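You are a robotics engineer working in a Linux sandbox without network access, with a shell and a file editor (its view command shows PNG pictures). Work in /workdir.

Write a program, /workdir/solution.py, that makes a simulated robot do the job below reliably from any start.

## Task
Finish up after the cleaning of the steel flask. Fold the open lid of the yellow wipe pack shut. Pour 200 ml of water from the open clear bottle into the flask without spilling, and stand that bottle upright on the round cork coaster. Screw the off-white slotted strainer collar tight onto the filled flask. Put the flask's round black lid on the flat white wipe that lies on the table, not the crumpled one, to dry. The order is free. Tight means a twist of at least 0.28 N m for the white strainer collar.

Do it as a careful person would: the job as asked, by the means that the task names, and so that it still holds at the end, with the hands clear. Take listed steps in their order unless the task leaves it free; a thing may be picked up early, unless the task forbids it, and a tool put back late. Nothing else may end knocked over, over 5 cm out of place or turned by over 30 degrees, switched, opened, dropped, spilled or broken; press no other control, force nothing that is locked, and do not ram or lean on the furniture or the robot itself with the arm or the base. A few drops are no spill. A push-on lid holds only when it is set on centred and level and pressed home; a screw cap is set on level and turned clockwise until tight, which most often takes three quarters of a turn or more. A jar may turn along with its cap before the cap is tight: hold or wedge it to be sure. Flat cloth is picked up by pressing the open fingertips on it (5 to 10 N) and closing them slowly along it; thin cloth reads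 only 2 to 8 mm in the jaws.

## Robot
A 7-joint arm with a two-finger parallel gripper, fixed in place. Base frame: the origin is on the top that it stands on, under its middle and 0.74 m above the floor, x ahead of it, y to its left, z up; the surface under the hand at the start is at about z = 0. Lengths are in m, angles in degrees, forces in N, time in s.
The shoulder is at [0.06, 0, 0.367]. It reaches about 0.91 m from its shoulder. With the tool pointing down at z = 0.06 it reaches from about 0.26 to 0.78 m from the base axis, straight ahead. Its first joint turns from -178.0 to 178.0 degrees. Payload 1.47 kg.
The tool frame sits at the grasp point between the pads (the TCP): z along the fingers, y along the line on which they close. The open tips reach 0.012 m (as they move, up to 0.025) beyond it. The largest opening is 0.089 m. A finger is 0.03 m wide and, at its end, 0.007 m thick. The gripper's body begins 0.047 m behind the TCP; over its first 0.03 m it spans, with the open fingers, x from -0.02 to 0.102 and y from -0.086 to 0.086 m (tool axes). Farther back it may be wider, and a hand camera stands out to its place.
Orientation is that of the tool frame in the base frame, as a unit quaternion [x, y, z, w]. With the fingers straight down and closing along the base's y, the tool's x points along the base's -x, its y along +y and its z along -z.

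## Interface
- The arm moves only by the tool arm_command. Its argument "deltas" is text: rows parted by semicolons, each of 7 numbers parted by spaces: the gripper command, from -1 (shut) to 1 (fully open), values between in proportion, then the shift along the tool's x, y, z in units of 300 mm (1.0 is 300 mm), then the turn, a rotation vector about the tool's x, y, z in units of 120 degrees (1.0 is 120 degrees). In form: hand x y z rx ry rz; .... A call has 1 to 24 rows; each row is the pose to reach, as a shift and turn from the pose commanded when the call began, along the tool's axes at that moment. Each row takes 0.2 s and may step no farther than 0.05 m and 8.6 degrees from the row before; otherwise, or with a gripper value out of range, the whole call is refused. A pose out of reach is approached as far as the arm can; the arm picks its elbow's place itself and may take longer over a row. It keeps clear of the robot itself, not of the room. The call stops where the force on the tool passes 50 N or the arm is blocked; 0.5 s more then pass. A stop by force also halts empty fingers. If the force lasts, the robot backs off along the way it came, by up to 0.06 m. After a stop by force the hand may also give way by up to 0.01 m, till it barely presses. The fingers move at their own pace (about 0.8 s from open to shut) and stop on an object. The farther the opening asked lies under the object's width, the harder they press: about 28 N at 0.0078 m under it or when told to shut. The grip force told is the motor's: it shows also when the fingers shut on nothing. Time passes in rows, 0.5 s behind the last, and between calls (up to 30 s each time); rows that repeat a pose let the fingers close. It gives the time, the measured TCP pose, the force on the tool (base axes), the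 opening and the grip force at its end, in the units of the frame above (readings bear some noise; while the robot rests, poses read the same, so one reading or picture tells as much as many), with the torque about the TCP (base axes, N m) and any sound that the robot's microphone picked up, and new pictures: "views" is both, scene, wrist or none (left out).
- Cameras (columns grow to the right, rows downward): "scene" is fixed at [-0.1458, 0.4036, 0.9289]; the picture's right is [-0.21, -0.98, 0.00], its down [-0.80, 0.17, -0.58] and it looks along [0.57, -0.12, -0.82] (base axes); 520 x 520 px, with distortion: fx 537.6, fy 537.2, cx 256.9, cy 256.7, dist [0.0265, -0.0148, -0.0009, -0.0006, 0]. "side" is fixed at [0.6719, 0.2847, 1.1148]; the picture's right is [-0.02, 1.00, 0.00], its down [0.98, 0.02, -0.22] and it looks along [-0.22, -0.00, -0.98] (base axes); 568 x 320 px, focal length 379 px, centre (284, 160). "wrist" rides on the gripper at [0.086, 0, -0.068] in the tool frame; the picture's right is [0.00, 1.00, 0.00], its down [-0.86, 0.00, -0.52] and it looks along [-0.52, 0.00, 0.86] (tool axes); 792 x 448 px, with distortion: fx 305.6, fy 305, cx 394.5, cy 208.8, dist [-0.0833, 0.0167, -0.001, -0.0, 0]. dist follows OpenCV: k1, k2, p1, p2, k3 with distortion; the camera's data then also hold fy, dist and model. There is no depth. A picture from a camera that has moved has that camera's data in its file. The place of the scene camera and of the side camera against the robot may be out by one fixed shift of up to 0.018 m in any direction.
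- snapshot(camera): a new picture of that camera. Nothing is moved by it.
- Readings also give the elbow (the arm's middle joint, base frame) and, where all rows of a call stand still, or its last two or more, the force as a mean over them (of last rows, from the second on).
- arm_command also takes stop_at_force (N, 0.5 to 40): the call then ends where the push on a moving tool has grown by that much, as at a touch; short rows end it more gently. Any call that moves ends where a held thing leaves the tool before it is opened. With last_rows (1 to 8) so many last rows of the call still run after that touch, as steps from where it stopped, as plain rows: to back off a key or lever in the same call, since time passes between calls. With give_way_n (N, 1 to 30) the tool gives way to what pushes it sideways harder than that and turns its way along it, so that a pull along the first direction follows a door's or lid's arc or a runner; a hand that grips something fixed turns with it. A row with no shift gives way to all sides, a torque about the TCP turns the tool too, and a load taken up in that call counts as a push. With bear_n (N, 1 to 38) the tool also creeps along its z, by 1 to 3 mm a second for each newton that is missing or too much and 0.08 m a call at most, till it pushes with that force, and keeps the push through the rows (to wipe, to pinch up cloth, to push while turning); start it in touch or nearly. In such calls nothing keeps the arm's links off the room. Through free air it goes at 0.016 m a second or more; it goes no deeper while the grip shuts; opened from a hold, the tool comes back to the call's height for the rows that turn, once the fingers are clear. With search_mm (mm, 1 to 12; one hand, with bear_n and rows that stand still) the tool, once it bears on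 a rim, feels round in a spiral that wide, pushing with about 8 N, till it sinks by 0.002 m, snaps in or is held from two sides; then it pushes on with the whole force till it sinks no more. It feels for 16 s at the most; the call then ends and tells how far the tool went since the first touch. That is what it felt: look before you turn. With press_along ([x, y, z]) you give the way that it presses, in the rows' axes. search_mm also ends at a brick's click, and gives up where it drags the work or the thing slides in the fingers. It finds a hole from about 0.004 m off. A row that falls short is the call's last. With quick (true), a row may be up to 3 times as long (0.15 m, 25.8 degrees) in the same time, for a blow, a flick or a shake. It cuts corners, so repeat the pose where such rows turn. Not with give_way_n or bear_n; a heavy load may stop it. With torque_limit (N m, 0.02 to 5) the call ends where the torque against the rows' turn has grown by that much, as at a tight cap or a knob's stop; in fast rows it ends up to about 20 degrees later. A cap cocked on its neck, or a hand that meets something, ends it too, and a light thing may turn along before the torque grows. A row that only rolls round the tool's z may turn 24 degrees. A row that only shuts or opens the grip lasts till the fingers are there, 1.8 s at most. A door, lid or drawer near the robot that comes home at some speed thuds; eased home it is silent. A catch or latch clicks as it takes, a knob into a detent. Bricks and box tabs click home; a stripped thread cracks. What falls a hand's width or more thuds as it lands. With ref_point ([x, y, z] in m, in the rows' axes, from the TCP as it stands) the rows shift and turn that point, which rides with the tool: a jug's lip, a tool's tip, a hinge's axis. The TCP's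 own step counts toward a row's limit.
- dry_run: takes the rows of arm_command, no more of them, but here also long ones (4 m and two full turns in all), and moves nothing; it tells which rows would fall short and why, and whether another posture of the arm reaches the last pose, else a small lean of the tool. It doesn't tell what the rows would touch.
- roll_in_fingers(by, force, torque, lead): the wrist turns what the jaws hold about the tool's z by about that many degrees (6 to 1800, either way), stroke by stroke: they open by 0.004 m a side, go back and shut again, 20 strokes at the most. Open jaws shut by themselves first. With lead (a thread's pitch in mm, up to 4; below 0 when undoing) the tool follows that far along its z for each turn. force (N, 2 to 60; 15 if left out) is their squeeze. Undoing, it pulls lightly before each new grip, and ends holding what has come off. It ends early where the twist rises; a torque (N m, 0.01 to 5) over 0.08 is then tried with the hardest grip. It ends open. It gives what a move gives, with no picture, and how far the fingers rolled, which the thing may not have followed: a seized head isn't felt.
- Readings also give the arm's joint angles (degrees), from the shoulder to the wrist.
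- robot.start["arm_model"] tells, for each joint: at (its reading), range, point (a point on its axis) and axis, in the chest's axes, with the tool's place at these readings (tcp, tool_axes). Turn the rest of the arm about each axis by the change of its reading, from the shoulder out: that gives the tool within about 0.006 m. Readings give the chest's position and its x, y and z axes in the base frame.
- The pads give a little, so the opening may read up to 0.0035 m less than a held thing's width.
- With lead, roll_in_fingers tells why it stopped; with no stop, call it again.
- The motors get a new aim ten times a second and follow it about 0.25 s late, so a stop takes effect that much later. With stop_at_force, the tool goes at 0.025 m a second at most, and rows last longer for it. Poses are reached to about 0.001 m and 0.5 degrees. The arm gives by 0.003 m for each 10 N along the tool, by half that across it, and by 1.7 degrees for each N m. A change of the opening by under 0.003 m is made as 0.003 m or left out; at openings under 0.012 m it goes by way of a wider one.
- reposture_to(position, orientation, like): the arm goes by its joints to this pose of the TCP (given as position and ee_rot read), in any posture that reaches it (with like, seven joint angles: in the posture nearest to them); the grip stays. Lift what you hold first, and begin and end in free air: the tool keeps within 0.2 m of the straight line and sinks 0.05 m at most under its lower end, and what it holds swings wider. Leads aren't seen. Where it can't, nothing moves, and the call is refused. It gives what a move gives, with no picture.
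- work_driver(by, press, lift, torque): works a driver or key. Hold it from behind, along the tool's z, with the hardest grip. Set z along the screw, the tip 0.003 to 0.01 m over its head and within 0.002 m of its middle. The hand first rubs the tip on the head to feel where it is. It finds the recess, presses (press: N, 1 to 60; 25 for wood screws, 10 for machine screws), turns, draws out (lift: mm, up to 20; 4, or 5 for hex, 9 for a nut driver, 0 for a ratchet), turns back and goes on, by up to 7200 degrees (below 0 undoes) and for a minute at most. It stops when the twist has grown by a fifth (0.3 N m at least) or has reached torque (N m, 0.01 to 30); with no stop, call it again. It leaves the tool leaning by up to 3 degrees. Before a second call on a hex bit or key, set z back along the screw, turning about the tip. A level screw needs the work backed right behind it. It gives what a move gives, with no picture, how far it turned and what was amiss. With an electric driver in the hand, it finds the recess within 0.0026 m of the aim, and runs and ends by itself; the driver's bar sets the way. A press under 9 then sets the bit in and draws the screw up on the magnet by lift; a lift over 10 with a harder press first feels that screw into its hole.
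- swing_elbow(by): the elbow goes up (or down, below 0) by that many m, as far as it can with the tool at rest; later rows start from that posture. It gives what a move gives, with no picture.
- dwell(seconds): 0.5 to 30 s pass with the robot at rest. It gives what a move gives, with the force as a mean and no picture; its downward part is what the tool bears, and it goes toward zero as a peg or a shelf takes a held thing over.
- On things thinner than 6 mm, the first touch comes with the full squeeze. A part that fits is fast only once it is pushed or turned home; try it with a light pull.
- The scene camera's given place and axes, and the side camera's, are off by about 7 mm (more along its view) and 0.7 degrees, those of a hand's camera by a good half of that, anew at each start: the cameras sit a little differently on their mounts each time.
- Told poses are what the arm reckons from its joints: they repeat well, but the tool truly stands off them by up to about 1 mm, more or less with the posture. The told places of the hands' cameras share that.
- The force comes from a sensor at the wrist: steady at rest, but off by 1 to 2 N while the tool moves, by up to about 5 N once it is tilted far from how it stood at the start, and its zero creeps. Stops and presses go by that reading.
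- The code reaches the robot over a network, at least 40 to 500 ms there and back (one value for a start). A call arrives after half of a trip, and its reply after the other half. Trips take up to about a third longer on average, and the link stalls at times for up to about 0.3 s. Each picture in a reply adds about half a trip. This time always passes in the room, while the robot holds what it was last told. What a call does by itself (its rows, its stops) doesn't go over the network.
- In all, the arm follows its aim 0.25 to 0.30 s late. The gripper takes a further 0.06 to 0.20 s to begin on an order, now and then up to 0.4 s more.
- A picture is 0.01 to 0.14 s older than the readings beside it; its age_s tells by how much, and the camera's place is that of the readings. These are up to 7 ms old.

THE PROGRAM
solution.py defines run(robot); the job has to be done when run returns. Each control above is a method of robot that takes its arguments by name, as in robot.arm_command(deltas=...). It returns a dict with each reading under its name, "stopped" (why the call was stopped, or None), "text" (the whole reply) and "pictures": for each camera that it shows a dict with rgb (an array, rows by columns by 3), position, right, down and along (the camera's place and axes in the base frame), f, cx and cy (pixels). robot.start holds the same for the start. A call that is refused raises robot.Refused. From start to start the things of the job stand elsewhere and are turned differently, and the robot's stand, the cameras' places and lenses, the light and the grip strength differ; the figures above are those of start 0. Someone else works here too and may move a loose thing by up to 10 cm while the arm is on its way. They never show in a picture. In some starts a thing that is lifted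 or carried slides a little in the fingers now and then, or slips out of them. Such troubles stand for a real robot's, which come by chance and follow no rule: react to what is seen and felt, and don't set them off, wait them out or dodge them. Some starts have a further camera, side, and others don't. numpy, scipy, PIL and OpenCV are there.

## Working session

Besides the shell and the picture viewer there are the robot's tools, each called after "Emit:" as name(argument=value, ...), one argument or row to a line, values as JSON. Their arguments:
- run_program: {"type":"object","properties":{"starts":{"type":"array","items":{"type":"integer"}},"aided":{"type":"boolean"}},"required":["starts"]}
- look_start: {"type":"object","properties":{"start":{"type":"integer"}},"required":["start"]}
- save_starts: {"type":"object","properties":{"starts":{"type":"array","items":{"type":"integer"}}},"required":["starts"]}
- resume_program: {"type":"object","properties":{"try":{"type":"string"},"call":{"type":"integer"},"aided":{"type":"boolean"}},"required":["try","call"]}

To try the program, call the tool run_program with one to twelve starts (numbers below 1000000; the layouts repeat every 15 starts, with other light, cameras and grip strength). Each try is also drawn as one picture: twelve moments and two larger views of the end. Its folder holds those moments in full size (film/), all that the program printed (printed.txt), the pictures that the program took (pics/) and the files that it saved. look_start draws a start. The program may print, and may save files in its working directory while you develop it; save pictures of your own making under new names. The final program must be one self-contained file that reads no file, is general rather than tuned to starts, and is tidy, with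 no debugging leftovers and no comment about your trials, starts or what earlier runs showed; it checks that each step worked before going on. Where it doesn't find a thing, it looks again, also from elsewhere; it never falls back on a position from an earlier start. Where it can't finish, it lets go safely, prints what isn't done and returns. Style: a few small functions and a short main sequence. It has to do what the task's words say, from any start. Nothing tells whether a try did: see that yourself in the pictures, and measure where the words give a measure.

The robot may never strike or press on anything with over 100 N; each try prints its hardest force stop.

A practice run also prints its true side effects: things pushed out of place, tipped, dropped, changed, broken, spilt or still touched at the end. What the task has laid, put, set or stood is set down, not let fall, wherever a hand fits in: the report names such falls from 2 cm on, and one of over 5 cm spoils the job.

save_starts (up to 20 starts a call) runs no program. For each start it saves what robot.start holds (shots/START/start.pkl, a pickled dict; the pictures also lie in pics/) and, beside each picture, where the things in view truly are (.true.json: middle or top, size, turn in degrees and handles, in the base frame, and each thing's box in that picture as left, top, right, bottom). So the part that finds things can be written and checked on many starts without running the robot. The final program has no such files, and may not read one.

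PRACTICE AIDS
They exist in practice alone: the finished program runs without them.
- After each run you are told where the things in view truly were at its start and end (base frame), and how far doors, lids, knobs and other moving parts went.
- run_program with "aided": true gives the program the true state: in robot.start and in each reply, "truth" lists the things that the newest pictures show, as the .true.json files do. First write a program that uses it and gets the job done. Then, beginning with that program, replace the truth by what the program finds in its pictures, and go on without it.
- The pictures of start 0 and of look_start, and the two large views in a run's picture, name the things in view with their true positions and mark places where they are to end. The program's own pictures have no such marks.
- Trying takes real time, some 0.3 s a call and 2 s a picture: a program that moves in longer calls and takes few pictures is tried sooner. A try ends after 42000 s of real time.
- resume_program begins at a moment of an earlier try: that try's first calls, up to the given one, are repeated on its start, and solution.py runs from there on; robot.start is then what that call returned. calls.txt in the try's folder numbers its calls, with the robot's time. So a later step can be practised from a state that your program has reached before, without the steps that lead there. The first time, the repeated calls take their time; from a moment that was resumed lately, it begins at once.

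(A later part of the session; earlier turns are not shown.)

View /workdir/runs/036_start138/film.png

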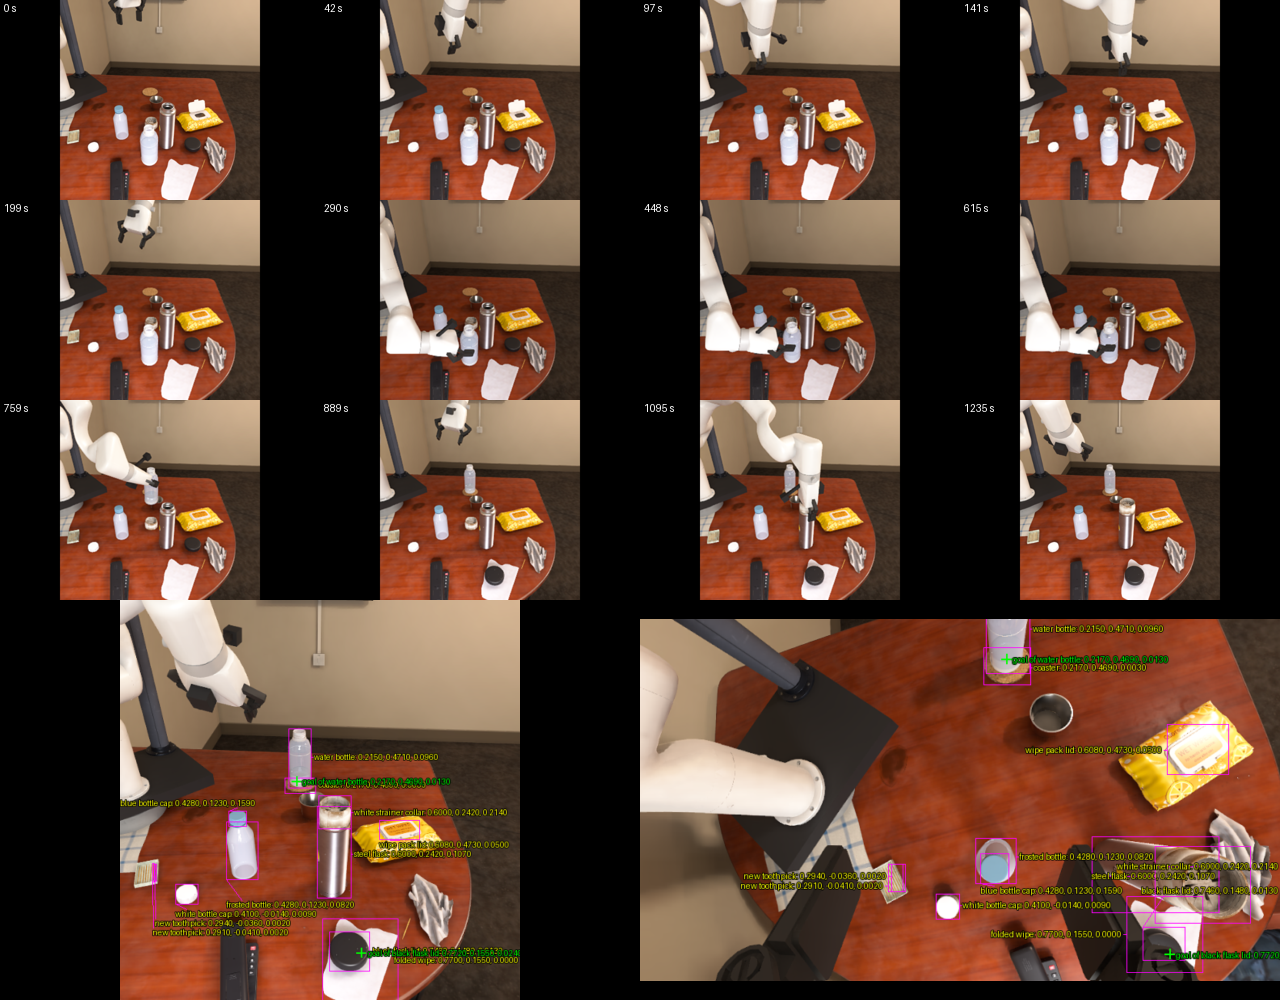

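View /workdir/runs/036_start137/film.png

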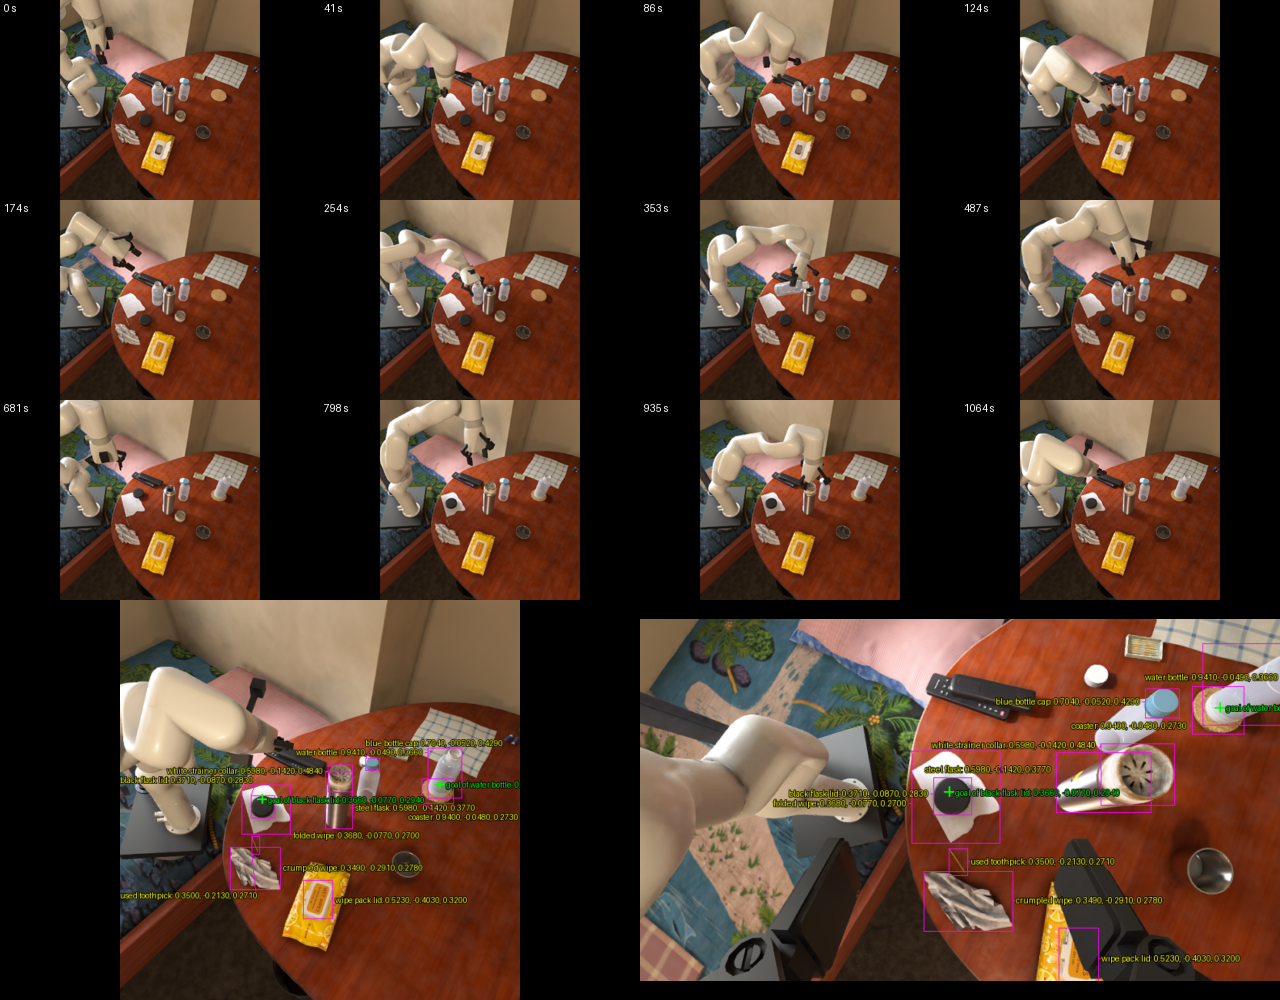

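```bash
cd /workdir && ls runs/036_start138 runs/036_start138/film && ls runs/036_start138/pics | wc -l && cat runs/036_start138/printed.txt && sed -n 420,900p solution.py
```

```text
runs/036_start138:
calls.txt
film
film.png
pics
printed.txt
solution.py

runs/036_start138/film:
00_0s.png
01_42s.png
02_97s.png
03_141s.png
04_199s.png
05_290s.png
06_448s.png
07_615s.png
08_759s.png
09_889s.png
10_1095s.png
11_1235s.png
150
The flask got 214 ml and its collar 0.38 N m.
        return self.force

    def swing(self, goal):
        """Go to a posture on a straight line in the joints, in short legs."""
        for q in np.linspace(self.q, goal, int(np.abs(goal - self.q).max() / 1.2) + 2)[1:]:
            pose = self.model.forward(q[None])[0][0]
            self.call("reposture_to", position=pose[:3, 3].tolist(), like=np.degrees(q).tolist(),
                      orientation=Rotation.from_matrix(pose[:3, :3]).as_quat().tolist())

    def begin(self, world, plans):
        """Take up the first posture of the cheapest plan to which there is a clear swing, and give that plan."""
        for rank in np.resize(np.unique(np.geomspace(1, len(plans), 15).astype(int)) - 1, 15):
            plan = plans.best(rank)
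            with suppress(Trouble):
                for q in clear_swing(self.model, world, self.q, plan["first_q"]):
                    self.swing(q)
                return plan
        raise Trouble("found no way into a working posture")

    def view(self):
        self.rest(0.5)
        return View(self.robot.snapshot(camera="wrist")["pictures"]["wrist"], self.mount).hide_hand(self.width)


# ---------------------------------------------------------------- pictures

# The hand's camera in the tool frame.
EYE = shift(0.086, 0, -0.068) @ spin(Y, -31.14) @ spin(Z, 90.0)
# Straight pieces of an open finger's outline, in the tool frame.
FINGER_EDGES = np.array([[(0.015, 0.0526, -0.011), (0.015, 0.0526, -0.026)],
                         [(0.015, 0.0482, 0.0098), (0.015, 0.0518, 0.0098)],
                         [(-0.007, 0.0444, 0.0104), (0.009, 0.0444, 0.0104)],
                         [(-0.0148, 0.0444, -0.021), (-0.0148, 0.0444, 0.003)]])


class View:
    """One picture, with its lens, its camera's pose (x right, y down, z along) and where the sight is clear."""

    def __init__(self, picture, mount=np.eye(4)):
        self.rgb = picture["rgb"]
        axes = np.transpose([picture[axis] for axis in ("right", "down", "along")])
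        self.told = shift(*picture["position"])
        self.told[:3, :3] = Rotation.from_matrix(axes).as_matrix()
        self.pose = self.told @ mount
        self.focal = np.array([picture["f"], picture.get("fy", picture["f"])])
        self.middle = np.array([picture["cx"], picture["cy"]])
        self.dist = np.array(picture.get("dist", np.zeros(5)), float)
        self.clear = np.ones(self.rgb.shape[:2], np.float32)

    def pixels(self, points, camera=None):
        local = apply(np.linalg.inv(self.pose if camera is None else camera), points)
        x, y = np.moveaxis(np.clip(local[..., :2] / np.maximum(local[..., 2:], 1e-3), -2, 2), -1, 0)
        k1, k2, p1, p2, k3 = self.dist
        r = x * x + y * y
        bend = 1 + r * (k1 + r * (k2 + r * k3))
        return self.middle + self.focal * np.stack([x * bend + 2 * p1 * x * y + p2 * (r + 2 * x * x),
                                                    y * bend + 2 * p2 * x * y + p1 * (r + 2 * y * y)], -1)

    def rays(self, pixels):
        """Unit directions through pixels, in the camera's frame."""
        flat = cv2.undistortPointsIter((pixels[:, None] - self.middle) / self.focal, np.eye(3), self.dist, None, None,
                                       (cv2.TERM_CRITERIA_COUNT, 20, 0))[:, 0]
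        rays = np.hstack([flat, np.ones((len(flat), 1))])
        return rays / np.linalg.norm(rays, axis=1, keepdims=True)

    def sample(self, points):
        """The colours at a grid of points, and where they are in sight."""
        pixels = self.pixels(points).astype(np.float32)
        colours = cv2.remap(self.rgb, pixels, None, cv2.INTER_CUBIC, borderMode=cv2.BORDER_REPLICATE)
        return colours, cv2.remap(self.clear, pixels, None, cv2.INTER_NEAREST)

    def hide(self, points):
        cv2.fillConvexPoly(self.clear, cv2.convexHull(self.pixels(points).astype(np.int32)), 0)
        return self

    def hide_hand(self, width):
        cuts = [(0.01, finger_tip(width) + 0.004), (0.022, -0.03), (0.055, -0.052)]
        for side in (-1, 1):
            for pair in (cuts[:2], cuts[1:]):
                corners = [(x, side * (width / 2 + y), z)
                           for out, z in pair for x in (-0.019, 0.019) for y in (-0.004, out)]
                self.hide(apply(self.told @ np.linalg.inv(EYE), np.array(corners)))
        self.clear[-45:] = 0
        return self


def blurred(image, sigma):
    return cv2.GaussianBlur(image, (0, 0), sigma)


def is_table(colours):
    red, green, blue = np.moveaxis(colours.astype(float) + 4, -1, 0)
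    return (red > 1.55 * green) & (red > 1.6 * blue)


def is_yellow(colours):
    red, green, blue = np.moveaxis(colours.astype(float) + 4, -1, 0)
    return (1.85 * green > red + blue + 10) & (red > 0.95 * green)


def is_pale(colours):
    return (colours.min(-1) > 85) & (colours.min(-1) > 0.7 * colours.max(-1))


def is_plain_white(colours):
    grey = colours.min(-1).astype(np.float32)
    even = ndimage.minimum_filter(grey, 3) > 0.88 * ndimage.maximum_filter(grey, 3)
    return is_pale(colours) & even


def largest(mask):
    labels, _ = ndimage.label(mask)
    return mask & (labels == np.bincount(labels[mask], minlength=1).argmax())


def grid(frame, half, cell):
    """A square of points in the x-y plane of a frame."""
    steps = np.arange(-round(half / cell), round(half / cell) + 1) * cell
    x, y = np.meshgrid(steps, steps, indexing="ij")
    return apply(frame, np.stack([x, y, 0 * x], -1))


# ---------------------------------------------------------------- how the hand's camera truly sits

def matches(views):
    """Spots seen in two views, as rows of both views' numbers and both rays."""
    spots = []
    for view in views:
        keys, looks = cv2.SIFT_create(1500, contrastThreshold=0.012, enable_precise_upscale=True).detectAndCompute(
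            cv2.cvtColor(view.rgb, cv2.COLOR_RGB2GRAY), view.clear.astype(np.uint8))
        spots.append((view.rays(np.array([key.pt for key in keys])), looks))
    return np.array([(i, j, *spots[i][0][best.queryIdx], *spots[j][0][best.trainIdx])
                     for i, j in combinations(range(len(views)), 2)
                     for best, second in cv2.BFMatcher().knnMatch(spots[i][1], spots[j][1], k=2)
                     if best.distance < 0.75 * second.distance])


def ray_misses(views, pairs, mount):
    """By what angle the two rays of each pair miss each other."""
    first, second = (np.array([view.told for view in views]) @ mount)[pairs[:, :2].T.astype(int)]
    a = np.einsum("nij,nj->ni", first[:, :3, :3], pairs[:, 2:5])
    b = np.einsum("nij,nj->ni", second[:, :3, :3], pairs[:, 5:])
    base = second[:, :3, 3] - first[:, :3, 3]
    lever = np.hypot(np.linalg.norm(np.cross(base, a), axis=1), np.linalg.norm(np.cross(base, b), axis=1))
    return (base * np.cross(a, b)).sum(1) / (lever + 0.01)


def finger_outline(views):
    """Points on the fingers' edges, the edges' normals in the picture, and the pixels at which they are seen."""
    ends = np.concatenate([FINGER_EDGES, FINGER_EDGES[:, ::-1] * (1, -1, 1)])
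    points = np.linspace(ends[:, 0], ends[:, 1], 8, axis=1).reshape(-1, 3)
    along = np.diff(views[0].pixels(ends, EYE), axis=1)[:, 0]
    normals = np.repeat(along[:, ::-1] * (1, -1) / np.linalg.norm(along, axis=1, keepdims=True), 8, 0)
    grey = blurred(np.mean([np.sqrt(view.rgb.max(2), dtype=np.float32) for view in views], 0), 0.8)

    def contrast(pixels):
        outer, inner = (cv2.remap(grey, np.float32(pixels + side * normals), None, cv2.INTER_CUBIC) for side in (1, -1))
        return np.maximum(outer - inner, 0)

    offsets = np.mgrid[-12:12:0.8, -12:12:0.8, -14:14].reshape(3, -1).T / 1000
    rough = views[0].pixels(points + offsets[:, None], EYE)
    fine = rough[np.sqrt(contrast(rough)).sum(1).argmax()] + np.linspace(-3, 3, 61)[:, None, None] * normals
    return points, normals, fine[contrast(fine).argmax(0), np.arange(len(points))]


def camera_mount(views):
    """The camera's true pose relative to the told one, from the fingers' outline and spots seen in several views."""
    pairs, (points, normals, pixels) = matches(views), finger_outline(views)
    pairs = pairs[np.abs(ray_misses(views, pairs, np.eye(4))) < 0.025]

    def mount_of(x):
        return shift(*x[:3] * 0.004) @ spin(x[3:], 0.4)

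    def errors(x):
        off_edge = ((views[0].pixels(points, EYE @ mount_of(x)) - pixels) * normals).sum(1)
        return np.concatenate([off_edge / 0.3, ray_misses(views, pairs, mount_of(x)) / 0.002, x])

    return mount_of(least_squares(errors, least_squares(errors, np.zeros(6), loss="soft_l1").x, loss="cauchy").x)


def table_height(views, middle, highest):
    """The height of the plane in which the views agree best on the table's grain."""
    def agreement(height, cell):
        points, grains = grid(shift(*middle[:2], height), 0.3, cell), []
        for view in views:
            colours, seen = view.sample(points)
            table = blurred(np.float32(is_table(colours)), 1.2)
            grey = np.log(colours[..., 0] + np.float32(10))
            grains.append(np.tanh(30 * (blurred(grey, 0.8) - blurred(grey, 3))) * seen * table)
        return (np.sum(grains, 0) ** 2).sum() / np.sum(np.square(grains)) - 1

    heights = np.arange(highest - 0.45, highest + 0.03, 0.008)
    for cell, span in ((0.005, 0.01), (0.0025, 0.003), (0.0015, 0.0)):
        best = heights[np.argmax([agreement(height, cell) for height in heights])]
        heights = best + np.linspace(-span, span, 11)
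    return best - 0.0015


# ---------------------------------------------------------------- finding things

# The circles that each round thing shows, as {height: radii}, in the order in which the things are sought.
CIRCLES = {
    "closed flask": {0.237: (0.0295,), 0.22: (0.0322,)},
    "flask": {0.213: (0.0212, 0.0242), 0.19: (0.0325,)},
    "capped bottle": {0.167: (0.017,)},
    "bottle": {0.179: (0.0158, 0.018), 0.13: (0.0345,)},
    "cup": {0.052: (0.0375, 0.0398)},
    "coaster": {0.005: (0.0502,)},
    "collar": {0.037: (0.0295,), 0.02: (0.0322,)},
    "lid": {0.024: (0.0355,)},
}
# The rings that shape a held thing's outline, as (height, radius); the first two are the edges of its rim.
PROFILES = {
    "bottle": ((0.179, 0.016), (0.179, 0.018), (0.141, 0.0298), (0.135, 0.0316), (0.128, 0.0336), (0.121, 0.0347),
               (0.11, 0.0347), (0.012, 0.034), (0.004, 0.033), (0.0, 0.0315)),
    "collar": ((0.037, 0.027), (0.037, 0.0287), (0.02, 0.0315), (0.002, 0.0318)),
}
COLOURS = {
    "closed flask": lambda red, green, blue: (green > 0.68 * red) & (red > 75),
    "capped bottle": lambda red, green, blue: blue > red,
    "coaster": lambda red, green, blue: (green > 0.55 * red) & (blue < 0.8 * green),
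    "collar": lambda red, green, blue: (green > 0.68 * red) & (red > 75),
    "lid": lambda red, green, blue: (green > 0.68 * red) & (red < 150),
}
# The scores at which an outline is believed: anywhere on the table, and where it was expected.
SURE, STILL_THERE = 0.36, 0.2
# How far a held thing may well move: outward, across the pads, upward, and in degrees about the line between them.
LIKELY_SLIDE = np.array([0.008, 0.0015, 0.007, 4.0])


def overlay(views, frame, half, cell):
    """The views laid over each other in a plane: summed edge directions, summed colours, and how many see each cell."""
    points, edges, colours, count = grid(frame, half, cell), 0, 0, 0
    for view in views:
        colour, seen = view.sample(points)
        blur = np.clip(0.7 * np.linalg.norm(view.pose[:3, 3] - frame[:3, 3]) / view.focal[0] / cell, 0.7, 2.0)
        smooth = blurred(np.sqrt(colour, dtype=np.float32), blur)
        slope = np.gradient(smooth, axis=0) + 1j * np.gradient(smooth, axis=1)
        strength = np.linalg.norm(slope, axis=-1) + 1e-6
        edges = edges + (slope ** 2).sum(-1) / (strength * (strength + 0.25 / blur)) * seen
        colours, count = colours + colour * seen[..., None], count + seen
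    return edges, colours, count


def outline_score(layer, cell, radii, core=(0.0, 0.0), turn=0.0):
    """For each cell, how well edges follow outlines at these distances round a point, or a turned rectangle, there."""
    edges, _, count = layer
    reach, turning = int((max(radii) + np.hypot(*core)) / cell) + 3, np.exp(1j * np.radians(turn))
    offset = (np.arange(-reach, reach + 1)[:, None] + 1j * np.arange(-reach, reach + 1)) * cell / turning
    beyond = offset - np.clip(offset.real, -core[0], core[0]) - 1j * np.clip(offset.imag, -core[1], core[1])
    weight = sum(np.exp(-((np.abs(beyond) - radius) / cell) ** 2 / 0.7) for radius in radii)
    weight /= weight.sum()
    agreed = fftconvolve(edges, weight * np.exp(-2j * np.angle(beyond * turning)), "same").real
    return agreed / (fftconvolve(count, weight, "same") + 0.15)


def peak(score, frame, cell):
    """The frame moved to a map's highest point, finer than a cell, and the score there."""
    best = np.array(np.unravel_index(score[1:-1, 1:-1].argmax(), np.array(score.shape) - 2)) + 1
    (_, up, _), (left, top, right), (_, down, _) = score[best[0] - 1:best[0] + 2, best[1] - 1:best[1] + 2]
    fine = np.array([down - up, right - left]) / (2 * (2 * top - np.array([down + up, right + left])) + 1e-9)
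    return frame @ shift(*(best + np.clip(fine, -1, 1) - np.array(score.shape) // 2) * cell), top


def find_round(views, name, foot, reach, cell, allowed=lambda points: True):
    """The likeliest pose of a round thing within reach of foot, and its score."""
    half, scores = reach + 0.055, []
    for height, radii in CIRCLES[name].items():
        layer = overlay(views, foot @ shift(z=height), half, cell)
        if not scores:
            colours, count = (blurred(part, 0.4 * radii[0] / cell) for part in layer[1:])
        scores.append(outline_score(layer, cell, radii))
    points = grid(foot, half, cell)
    fits = (np.linalg.norm(points - foot[:3, 3], axis=-1) < reach) & allowed(points)
    if name in COLOURS and len(views) > 2:
        fits &= COLOURS[name](*np.moveaxis(colours, -1, 0) / (count + 1e-6))
    return peak(np.mean(scores, 0) * fits, foot, cell)


def outline_of(view, name, pose):
    """Points on a round thing's silhouette and rim, in its own frame, and the normals of those lines in the picture."""
    rings = apply(spin(Z, np.arange(0, 360, 5.0)), np.array([(radius, 0, height) for height, radius in PROFILES[name]]))
    pixels = view.pixels(apply(pose, rings))
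    normals = (np.roll(pixels, 1, 0) - np.roll(pixels, -1, 0))[..., ::-1] * (1, -1)
    shown = np.zeros(rings.shape[:2], bool)
    shown[:, :2] = shown.flat[cv2.convexHull(np.float32(pixels.reshape(-1, 2)), returnPoints=False)] = True
    return rings[shown], normals[shown] / np.linalg.norm(normals[shown], axis=1, keepdims=True)


def find_held(view, name, pose):
    """The pose of a thing that may have slid and swung between the pads, and its score; ever finer random search."""
    def posed(slides):
        grasp_point = shift(z=0.6 * PROFILES[name][0][0])
        return pose @ grasp_point @ shift(*slides[:, :3].T) @ spin(Y, slides[:, 3]) @ np.linalg.inv(grasp_point)

    slides, spread = np.zeros((1, 4)), LIKELY_SLIDE
    for blur in (3.0, 2.5, 2.0, 1.5, 1.2, 1.0, 1.0, 1.0):
        points, normals = outline_of(view, name, posed(slides[:1])[0])
        slides = np.vstack([slides, np.resize(slides, (4000, 4)) + spread * RNG.normal(size=(4000, 4))])
        pixels = view.pixels(apply(posed(slides), points))
        smooth = blurred(np.sqrt(view.rgb, dtype=np.float32), blur)
        inner, outer = (cv2.remap(smooth, np.float32(pixels + side * normals), None, cv2.INTER_LINEAR,
                                  borderMode=cv2.BORDER_REPLICATE) for side in (blur, -blur))
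        contrast = np.linalg.norm(inner - outer, axis=-1)
        scores = (contrast / (contrast + 2.0)).mean(1) - 0.02 * np.linalg.norm(slides / LIKELY_SLIDE, axis=1)
        slides, spread = slides[np.argsort(-scores)[:int(12 * blur)]], spread * 0.6
    return posed(slides[:1])[0], scores.max()


def find_pack(views, near, reach, turns):
    """The pose of the wipe pack, from its outline and the outline of the plate on top, and its score."""
    cell, half = 0.0015, reach + 0.13
    body, plate = (overlay(views, near @ shift(z=height), half, cell) for height in (0.02, HINGE_HEIGHT))
    within = np.linalg.norm(grid(np.eye(4), half, cell), axis=-1) < reach
    found = []
    for turn in turns:
        score = (outline_score(body, cell, [0.008], (0.0525, 0.0985), turn)
                 + outline_score(plate, cell, [0.012], (0.017, 0.0375), turn)
                 + outline_score(plate, cell, [0.008], (0.008, 0.0175), turn)) / 3
        pose, score = peak(score * within, near, cell)
        found.append((pose @ spin(Z, turn), score))
    return max(found, key=lambda each: each[1])


def flap_pose(pack, angle):
    """A frame on the flap's hinge, with x along the flap when that is open by angle."""
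    return pack @ shift(-HINGE_BACK, 0, HINGE_HEIGHT) @ spin(Y, -angle)


def find_flap(views, packs):
    """Of the pack's possible poses the one with x the way in which its flap shuts, and how far that is open."""
    def score(pose, angle):
        layer = overlay(views, flap_pose(pose, angle) @ shift(0.028), 0.055, 0.001)
        return outline_score(layer, 0.001, [0.012], (0.016, 0.0355))[53:58, 53:58].max()

    return max(product(packs, range(70, 155, 5)), key=lambda each: score(*each))


def share_seen(views, points, test):
    """At each point, the share of the views that see it in which its colour passes a test."""
    samples = [view.sample(points) for view in views]
    return sum(test(colours) * seen for colours, seen in samples) / np.maximum(1, sum(seen for _, seen in samples))


def hull(mask):
    corners = cv2.convexHull(np.argwhere(mask)[:, ::-1].astype(np.int32))
    return cv2.fillConvexPoly(np.zeros(mask.shape, np.uint8), corners, 1) > 0


def seek_pack(world, views):
    yellow = blurred(share_seen(views, world.cells(0.03), is_yellow) * (world.to_rim > 0), 14)
    near = shift(*world.cells()[np.unravel_index(yellow.argmax(), MAP_SIZE)])
    rough, _ = find_pack(views, near, 0.09, np.arange(0, 180, 3.0))
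    pack, score = find_pack(views, rough, 0.006, np.arange(-2, 2.1, 0.5))
    if score > SURE:
        packs = [each for each in (pack, pack @ spin(Z, 180.0)) if each[:3, 0] @ world.at.get("pack", each)[:3, 0] > 0]
        pack, world.flap = (packs[0], 0) if world.flap == 0 else find_flap(views, packs)
        world.note("pack", pack)


def seek_round(world, views, name):
    """Look for a round thing where it was thought to be, and then all over the table."""
    def allowed(points):
        free = world.lookup(world.to_rim, points) > 0
        for other in world.seen & set(CIRCLES):
            if {name, other} != {"bottle", "coaster"}:
                free &= np.linalg.norm((points - world.at[other][:3, 3])[..., :2], axis=-1) > 0.05
        return free

    for near, reach in [(world.at.get(name), 0.012), (shift(*0.9 * world.middle[:2], world.top), 0.65)]:
        if near is not None:
            pose, score = find_round(views, name, near, reach, 0.002, allowed)
            if score > SURE:
                return world.note(name, find_round(views, name, pose, 0.005, 0.0007)[0])


def seek_wipe(world, views):
    """The flat wipe is what shows pale all round the black lid, or else the widest plain white patch on the table."""
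    cells = world.cells(0.001)
    if "lid" in world.seen:
        ring = world.around(world["lid"][:3, 3], 0.06) & ~world.around(world["lid"][:3, 3], 0.04)
        pale = cells[ring & (share_seen(views, cells, is_pale) > 0.5)]
        if len(pale) > 0.25 * ring.sum() and np.linalg.norm(pale.mean(0) - world["lid"][:3, 3]) < 0.022:
            uncovered = world.at.get("wipe", shift(*pale.mean(0)))
            unmoved = np.linalg.norm(uncovered[:3, 3] - pale.mean(0)) < 0.025
            return world.note("wipe", uncovered if unmoved else shift(*pale.mean(0)))
    white = cv2.medianBlur(share_seen(views, cells, is_plain_white), 5) > 0.55
    depth = ndimage.distance_transform_edt(white & (world.to_rim > 0) & (world.from_base > 0.22)) * CELL
    if depth.max() > 0.043:
        patches, _ = ndimage.label(depth > 0.016)
        core = patches == patches.flat[depth.argmax()]
        world.note("wipe", shift(*cells[core].mean(0)))
        world.wipe = ndimage.distance_transform_edt(~core) * CELL < 0.04


def keep_within(world, area):
    """The arm is to stay over this area and round its own base, as there may be walls beyond."""
    world.to_edge = ndimage.distance_transform_edt(hull(area | (world.from_base < 0.3))) * CELL


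def seek_table(world, views):
    table = hull(largest(ndimage.binary_opening(share_seen(views, world.cells(), is_table) > 0.6, iterations=3)))
    world.to_rim = ndimage.distance_transform_edt(table) * CELL
    keep_within(world, table | ("wipe" in world.at and world.around(world.at["wipe"][:3, 3], 0.13)))


def seek_clutter(world, views):
    """Whatever else hides the table is taken for something low that lies there."""
    hidden = (world.to_rim > 0) & (share_seen(views, world.cells(), is_table) == 0)
    clutter = ndimage.binary_opening(hidden) & ~world.wipe
    for name in world.seen & set(CIRCLES):
        clutter &= ~world.around(world[name][:3, 3], 0.065 if name == "coaster" else 0.05)
    if "pack" in world.seen:
        clutter &= (np.abs(apply(np.linalg.inv(world.at["pack"]), world.cells())[..., :2]) > (0.075, 0.122)).any(-1)
    world.clutter_height, world.to_clutter = 0.035, ndimage.distance_transform_edt(~clutter) * CELL


def seek_all(world, views):
    """Find the table's top and the things that are not seen yet; each is masked out of the views once it is found."""
    seek_table(world, views)
    if "pack" not in world.seen:
        seek_pack(world, views)
    for name in CIRCLES:
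        if name not in world.seen and world.may_show(name):
            seek_round(world, views, name)
        if name in world.seen and name not in ("coaster", "lid"):
            for view in views:
                view.hide(apply(world.at[name], skin(name)))
    seek_table(world, views)
    if "wipe" not in world.seen:
        seek_wipe(world, views)
    seek_clutter(world, views)
    if len(world.seen) > 2:
        world.middle = np.mean([world.at[name][:3, 3] for name in world.seen], 0)


def first_guess(scene, top):
    """Roughly where the things are: between the middle of the scene camera's picture and the yellow on the table."""
    yellow, table = blurred(np.float32(is_yellow(scene.rgb)), 10), blurred(np.float32(is_table(scene.rgb)), 35)
    pixel = (cv2.minMaxLoc(yellow * table)[3] + scene.middle) / 2
    ray = scene.pose[:3, :3] @ scene.rays(pixel[None])[0]
    return scene.pose[:3, 3] + ray * (top - scene.pose[2, 3]) / ray[2]


# ---------------------------------------------------------------- planning the moves

SAFE, CLEARANCE, TRIES = 0.40, 0.022, 1000
BOTTLE_HEIGHT, BOTTLE_LIP, FLASK_HEIGHT, COASTER_HEIGHT = 0.179, 0.016, 0.213, 0.006
COLLAR_SEAT, THREAD_DEPTH, PALM_ON_COLLAR = 0.202, 0.005, 0.193
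DOSE, ENOUGH, TIGHT, PUSH = 200.0, 190.0, 0.3, 40.0
# Grams that the bottle still weighs after it has poured at a tilt.
WEIGHT_LEFT_AT_TILT = ((68, 98), (82, 96), (104, 94), (156, 90), (220, 86),
                       (289, 82), (358, 78), (419, 74), (460, 70), (507, 62))
# Where the camera goes from the middle of the things (ahead, aside), its roll, and how far ahead it is aimed.
LOOKOUTS = ((-0.15, 0.06, -90, -0.22), (-0.06, 0.16, -50, -0.02), (-0.18, 0.0, 0, 0.0),
            (0.05, 0.0, 0, 0.0), (-0.06, -0.16, 50, -0.02), (-0.15, -0.06, 90, -0.22))
# How a thing is taken: the grasp point's height, its width there, and the tool's pitches, best first.
Grasp = namedtuple("Grasp", "thing height width pitches")
BY_WAIST = Grasp("bottle", 0.097, 0.065, (16, 22, 11, 28))
BY_SHOULDER = Grasp("bottle", 0.116, 0.066, (36, 28, 20))
BY_NECK = Grasp("bottle", 0.179, 0.0355, (90, 65, 45, 32, 20))
LID = Grasp("lid", 0.02, 0.072, (90, 86, 82, 77, 70, 60))
COLLAR = Grasp("collar", 0.027, 0.063, (90, 80, 70, 60))
FLASK = Grasp("flask", 0.16, 0.063, (20, 32, 10))


def looking(arm, world, middle, ahead, aside, roll, aimed):
    """Plans for one view of the things from above."""
    frame, nearer = shift(*middle[:2], world.top) @ spin(Z, bearing(middle)), np.linspace(-0.1, 0.25, 200)
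    eye = frame @ shift(ahead - nearer, aside, 0.5)
    along = (frame @ (aimed, 0, 0.08, 1) - eye[:, :, 3])[:, :3]
    right = np.cross(along, (frame @ spin(Z, roll))[:3, 0])
    axes = np.stack([right, np.cross(along, right), along], -1)
    eye[:, :3, :3] = axes / np.linalg.norm(axes, axis=1, keepdims=True)
    goal = eye @ np.linalg.inv(EYE)
    plans = Plans(arm.model, world, arm.model.postures(goal), nearer=nearer).go("look", goal, FULL_OPEN)
    plans["cost"] += 10 * np.abs(plans["nearer"]) + 0.2 * np.abs(plans["q"][:, [1, 2, 4]]).sum(1)
    return plans


def drawn_in(poses, by):
```

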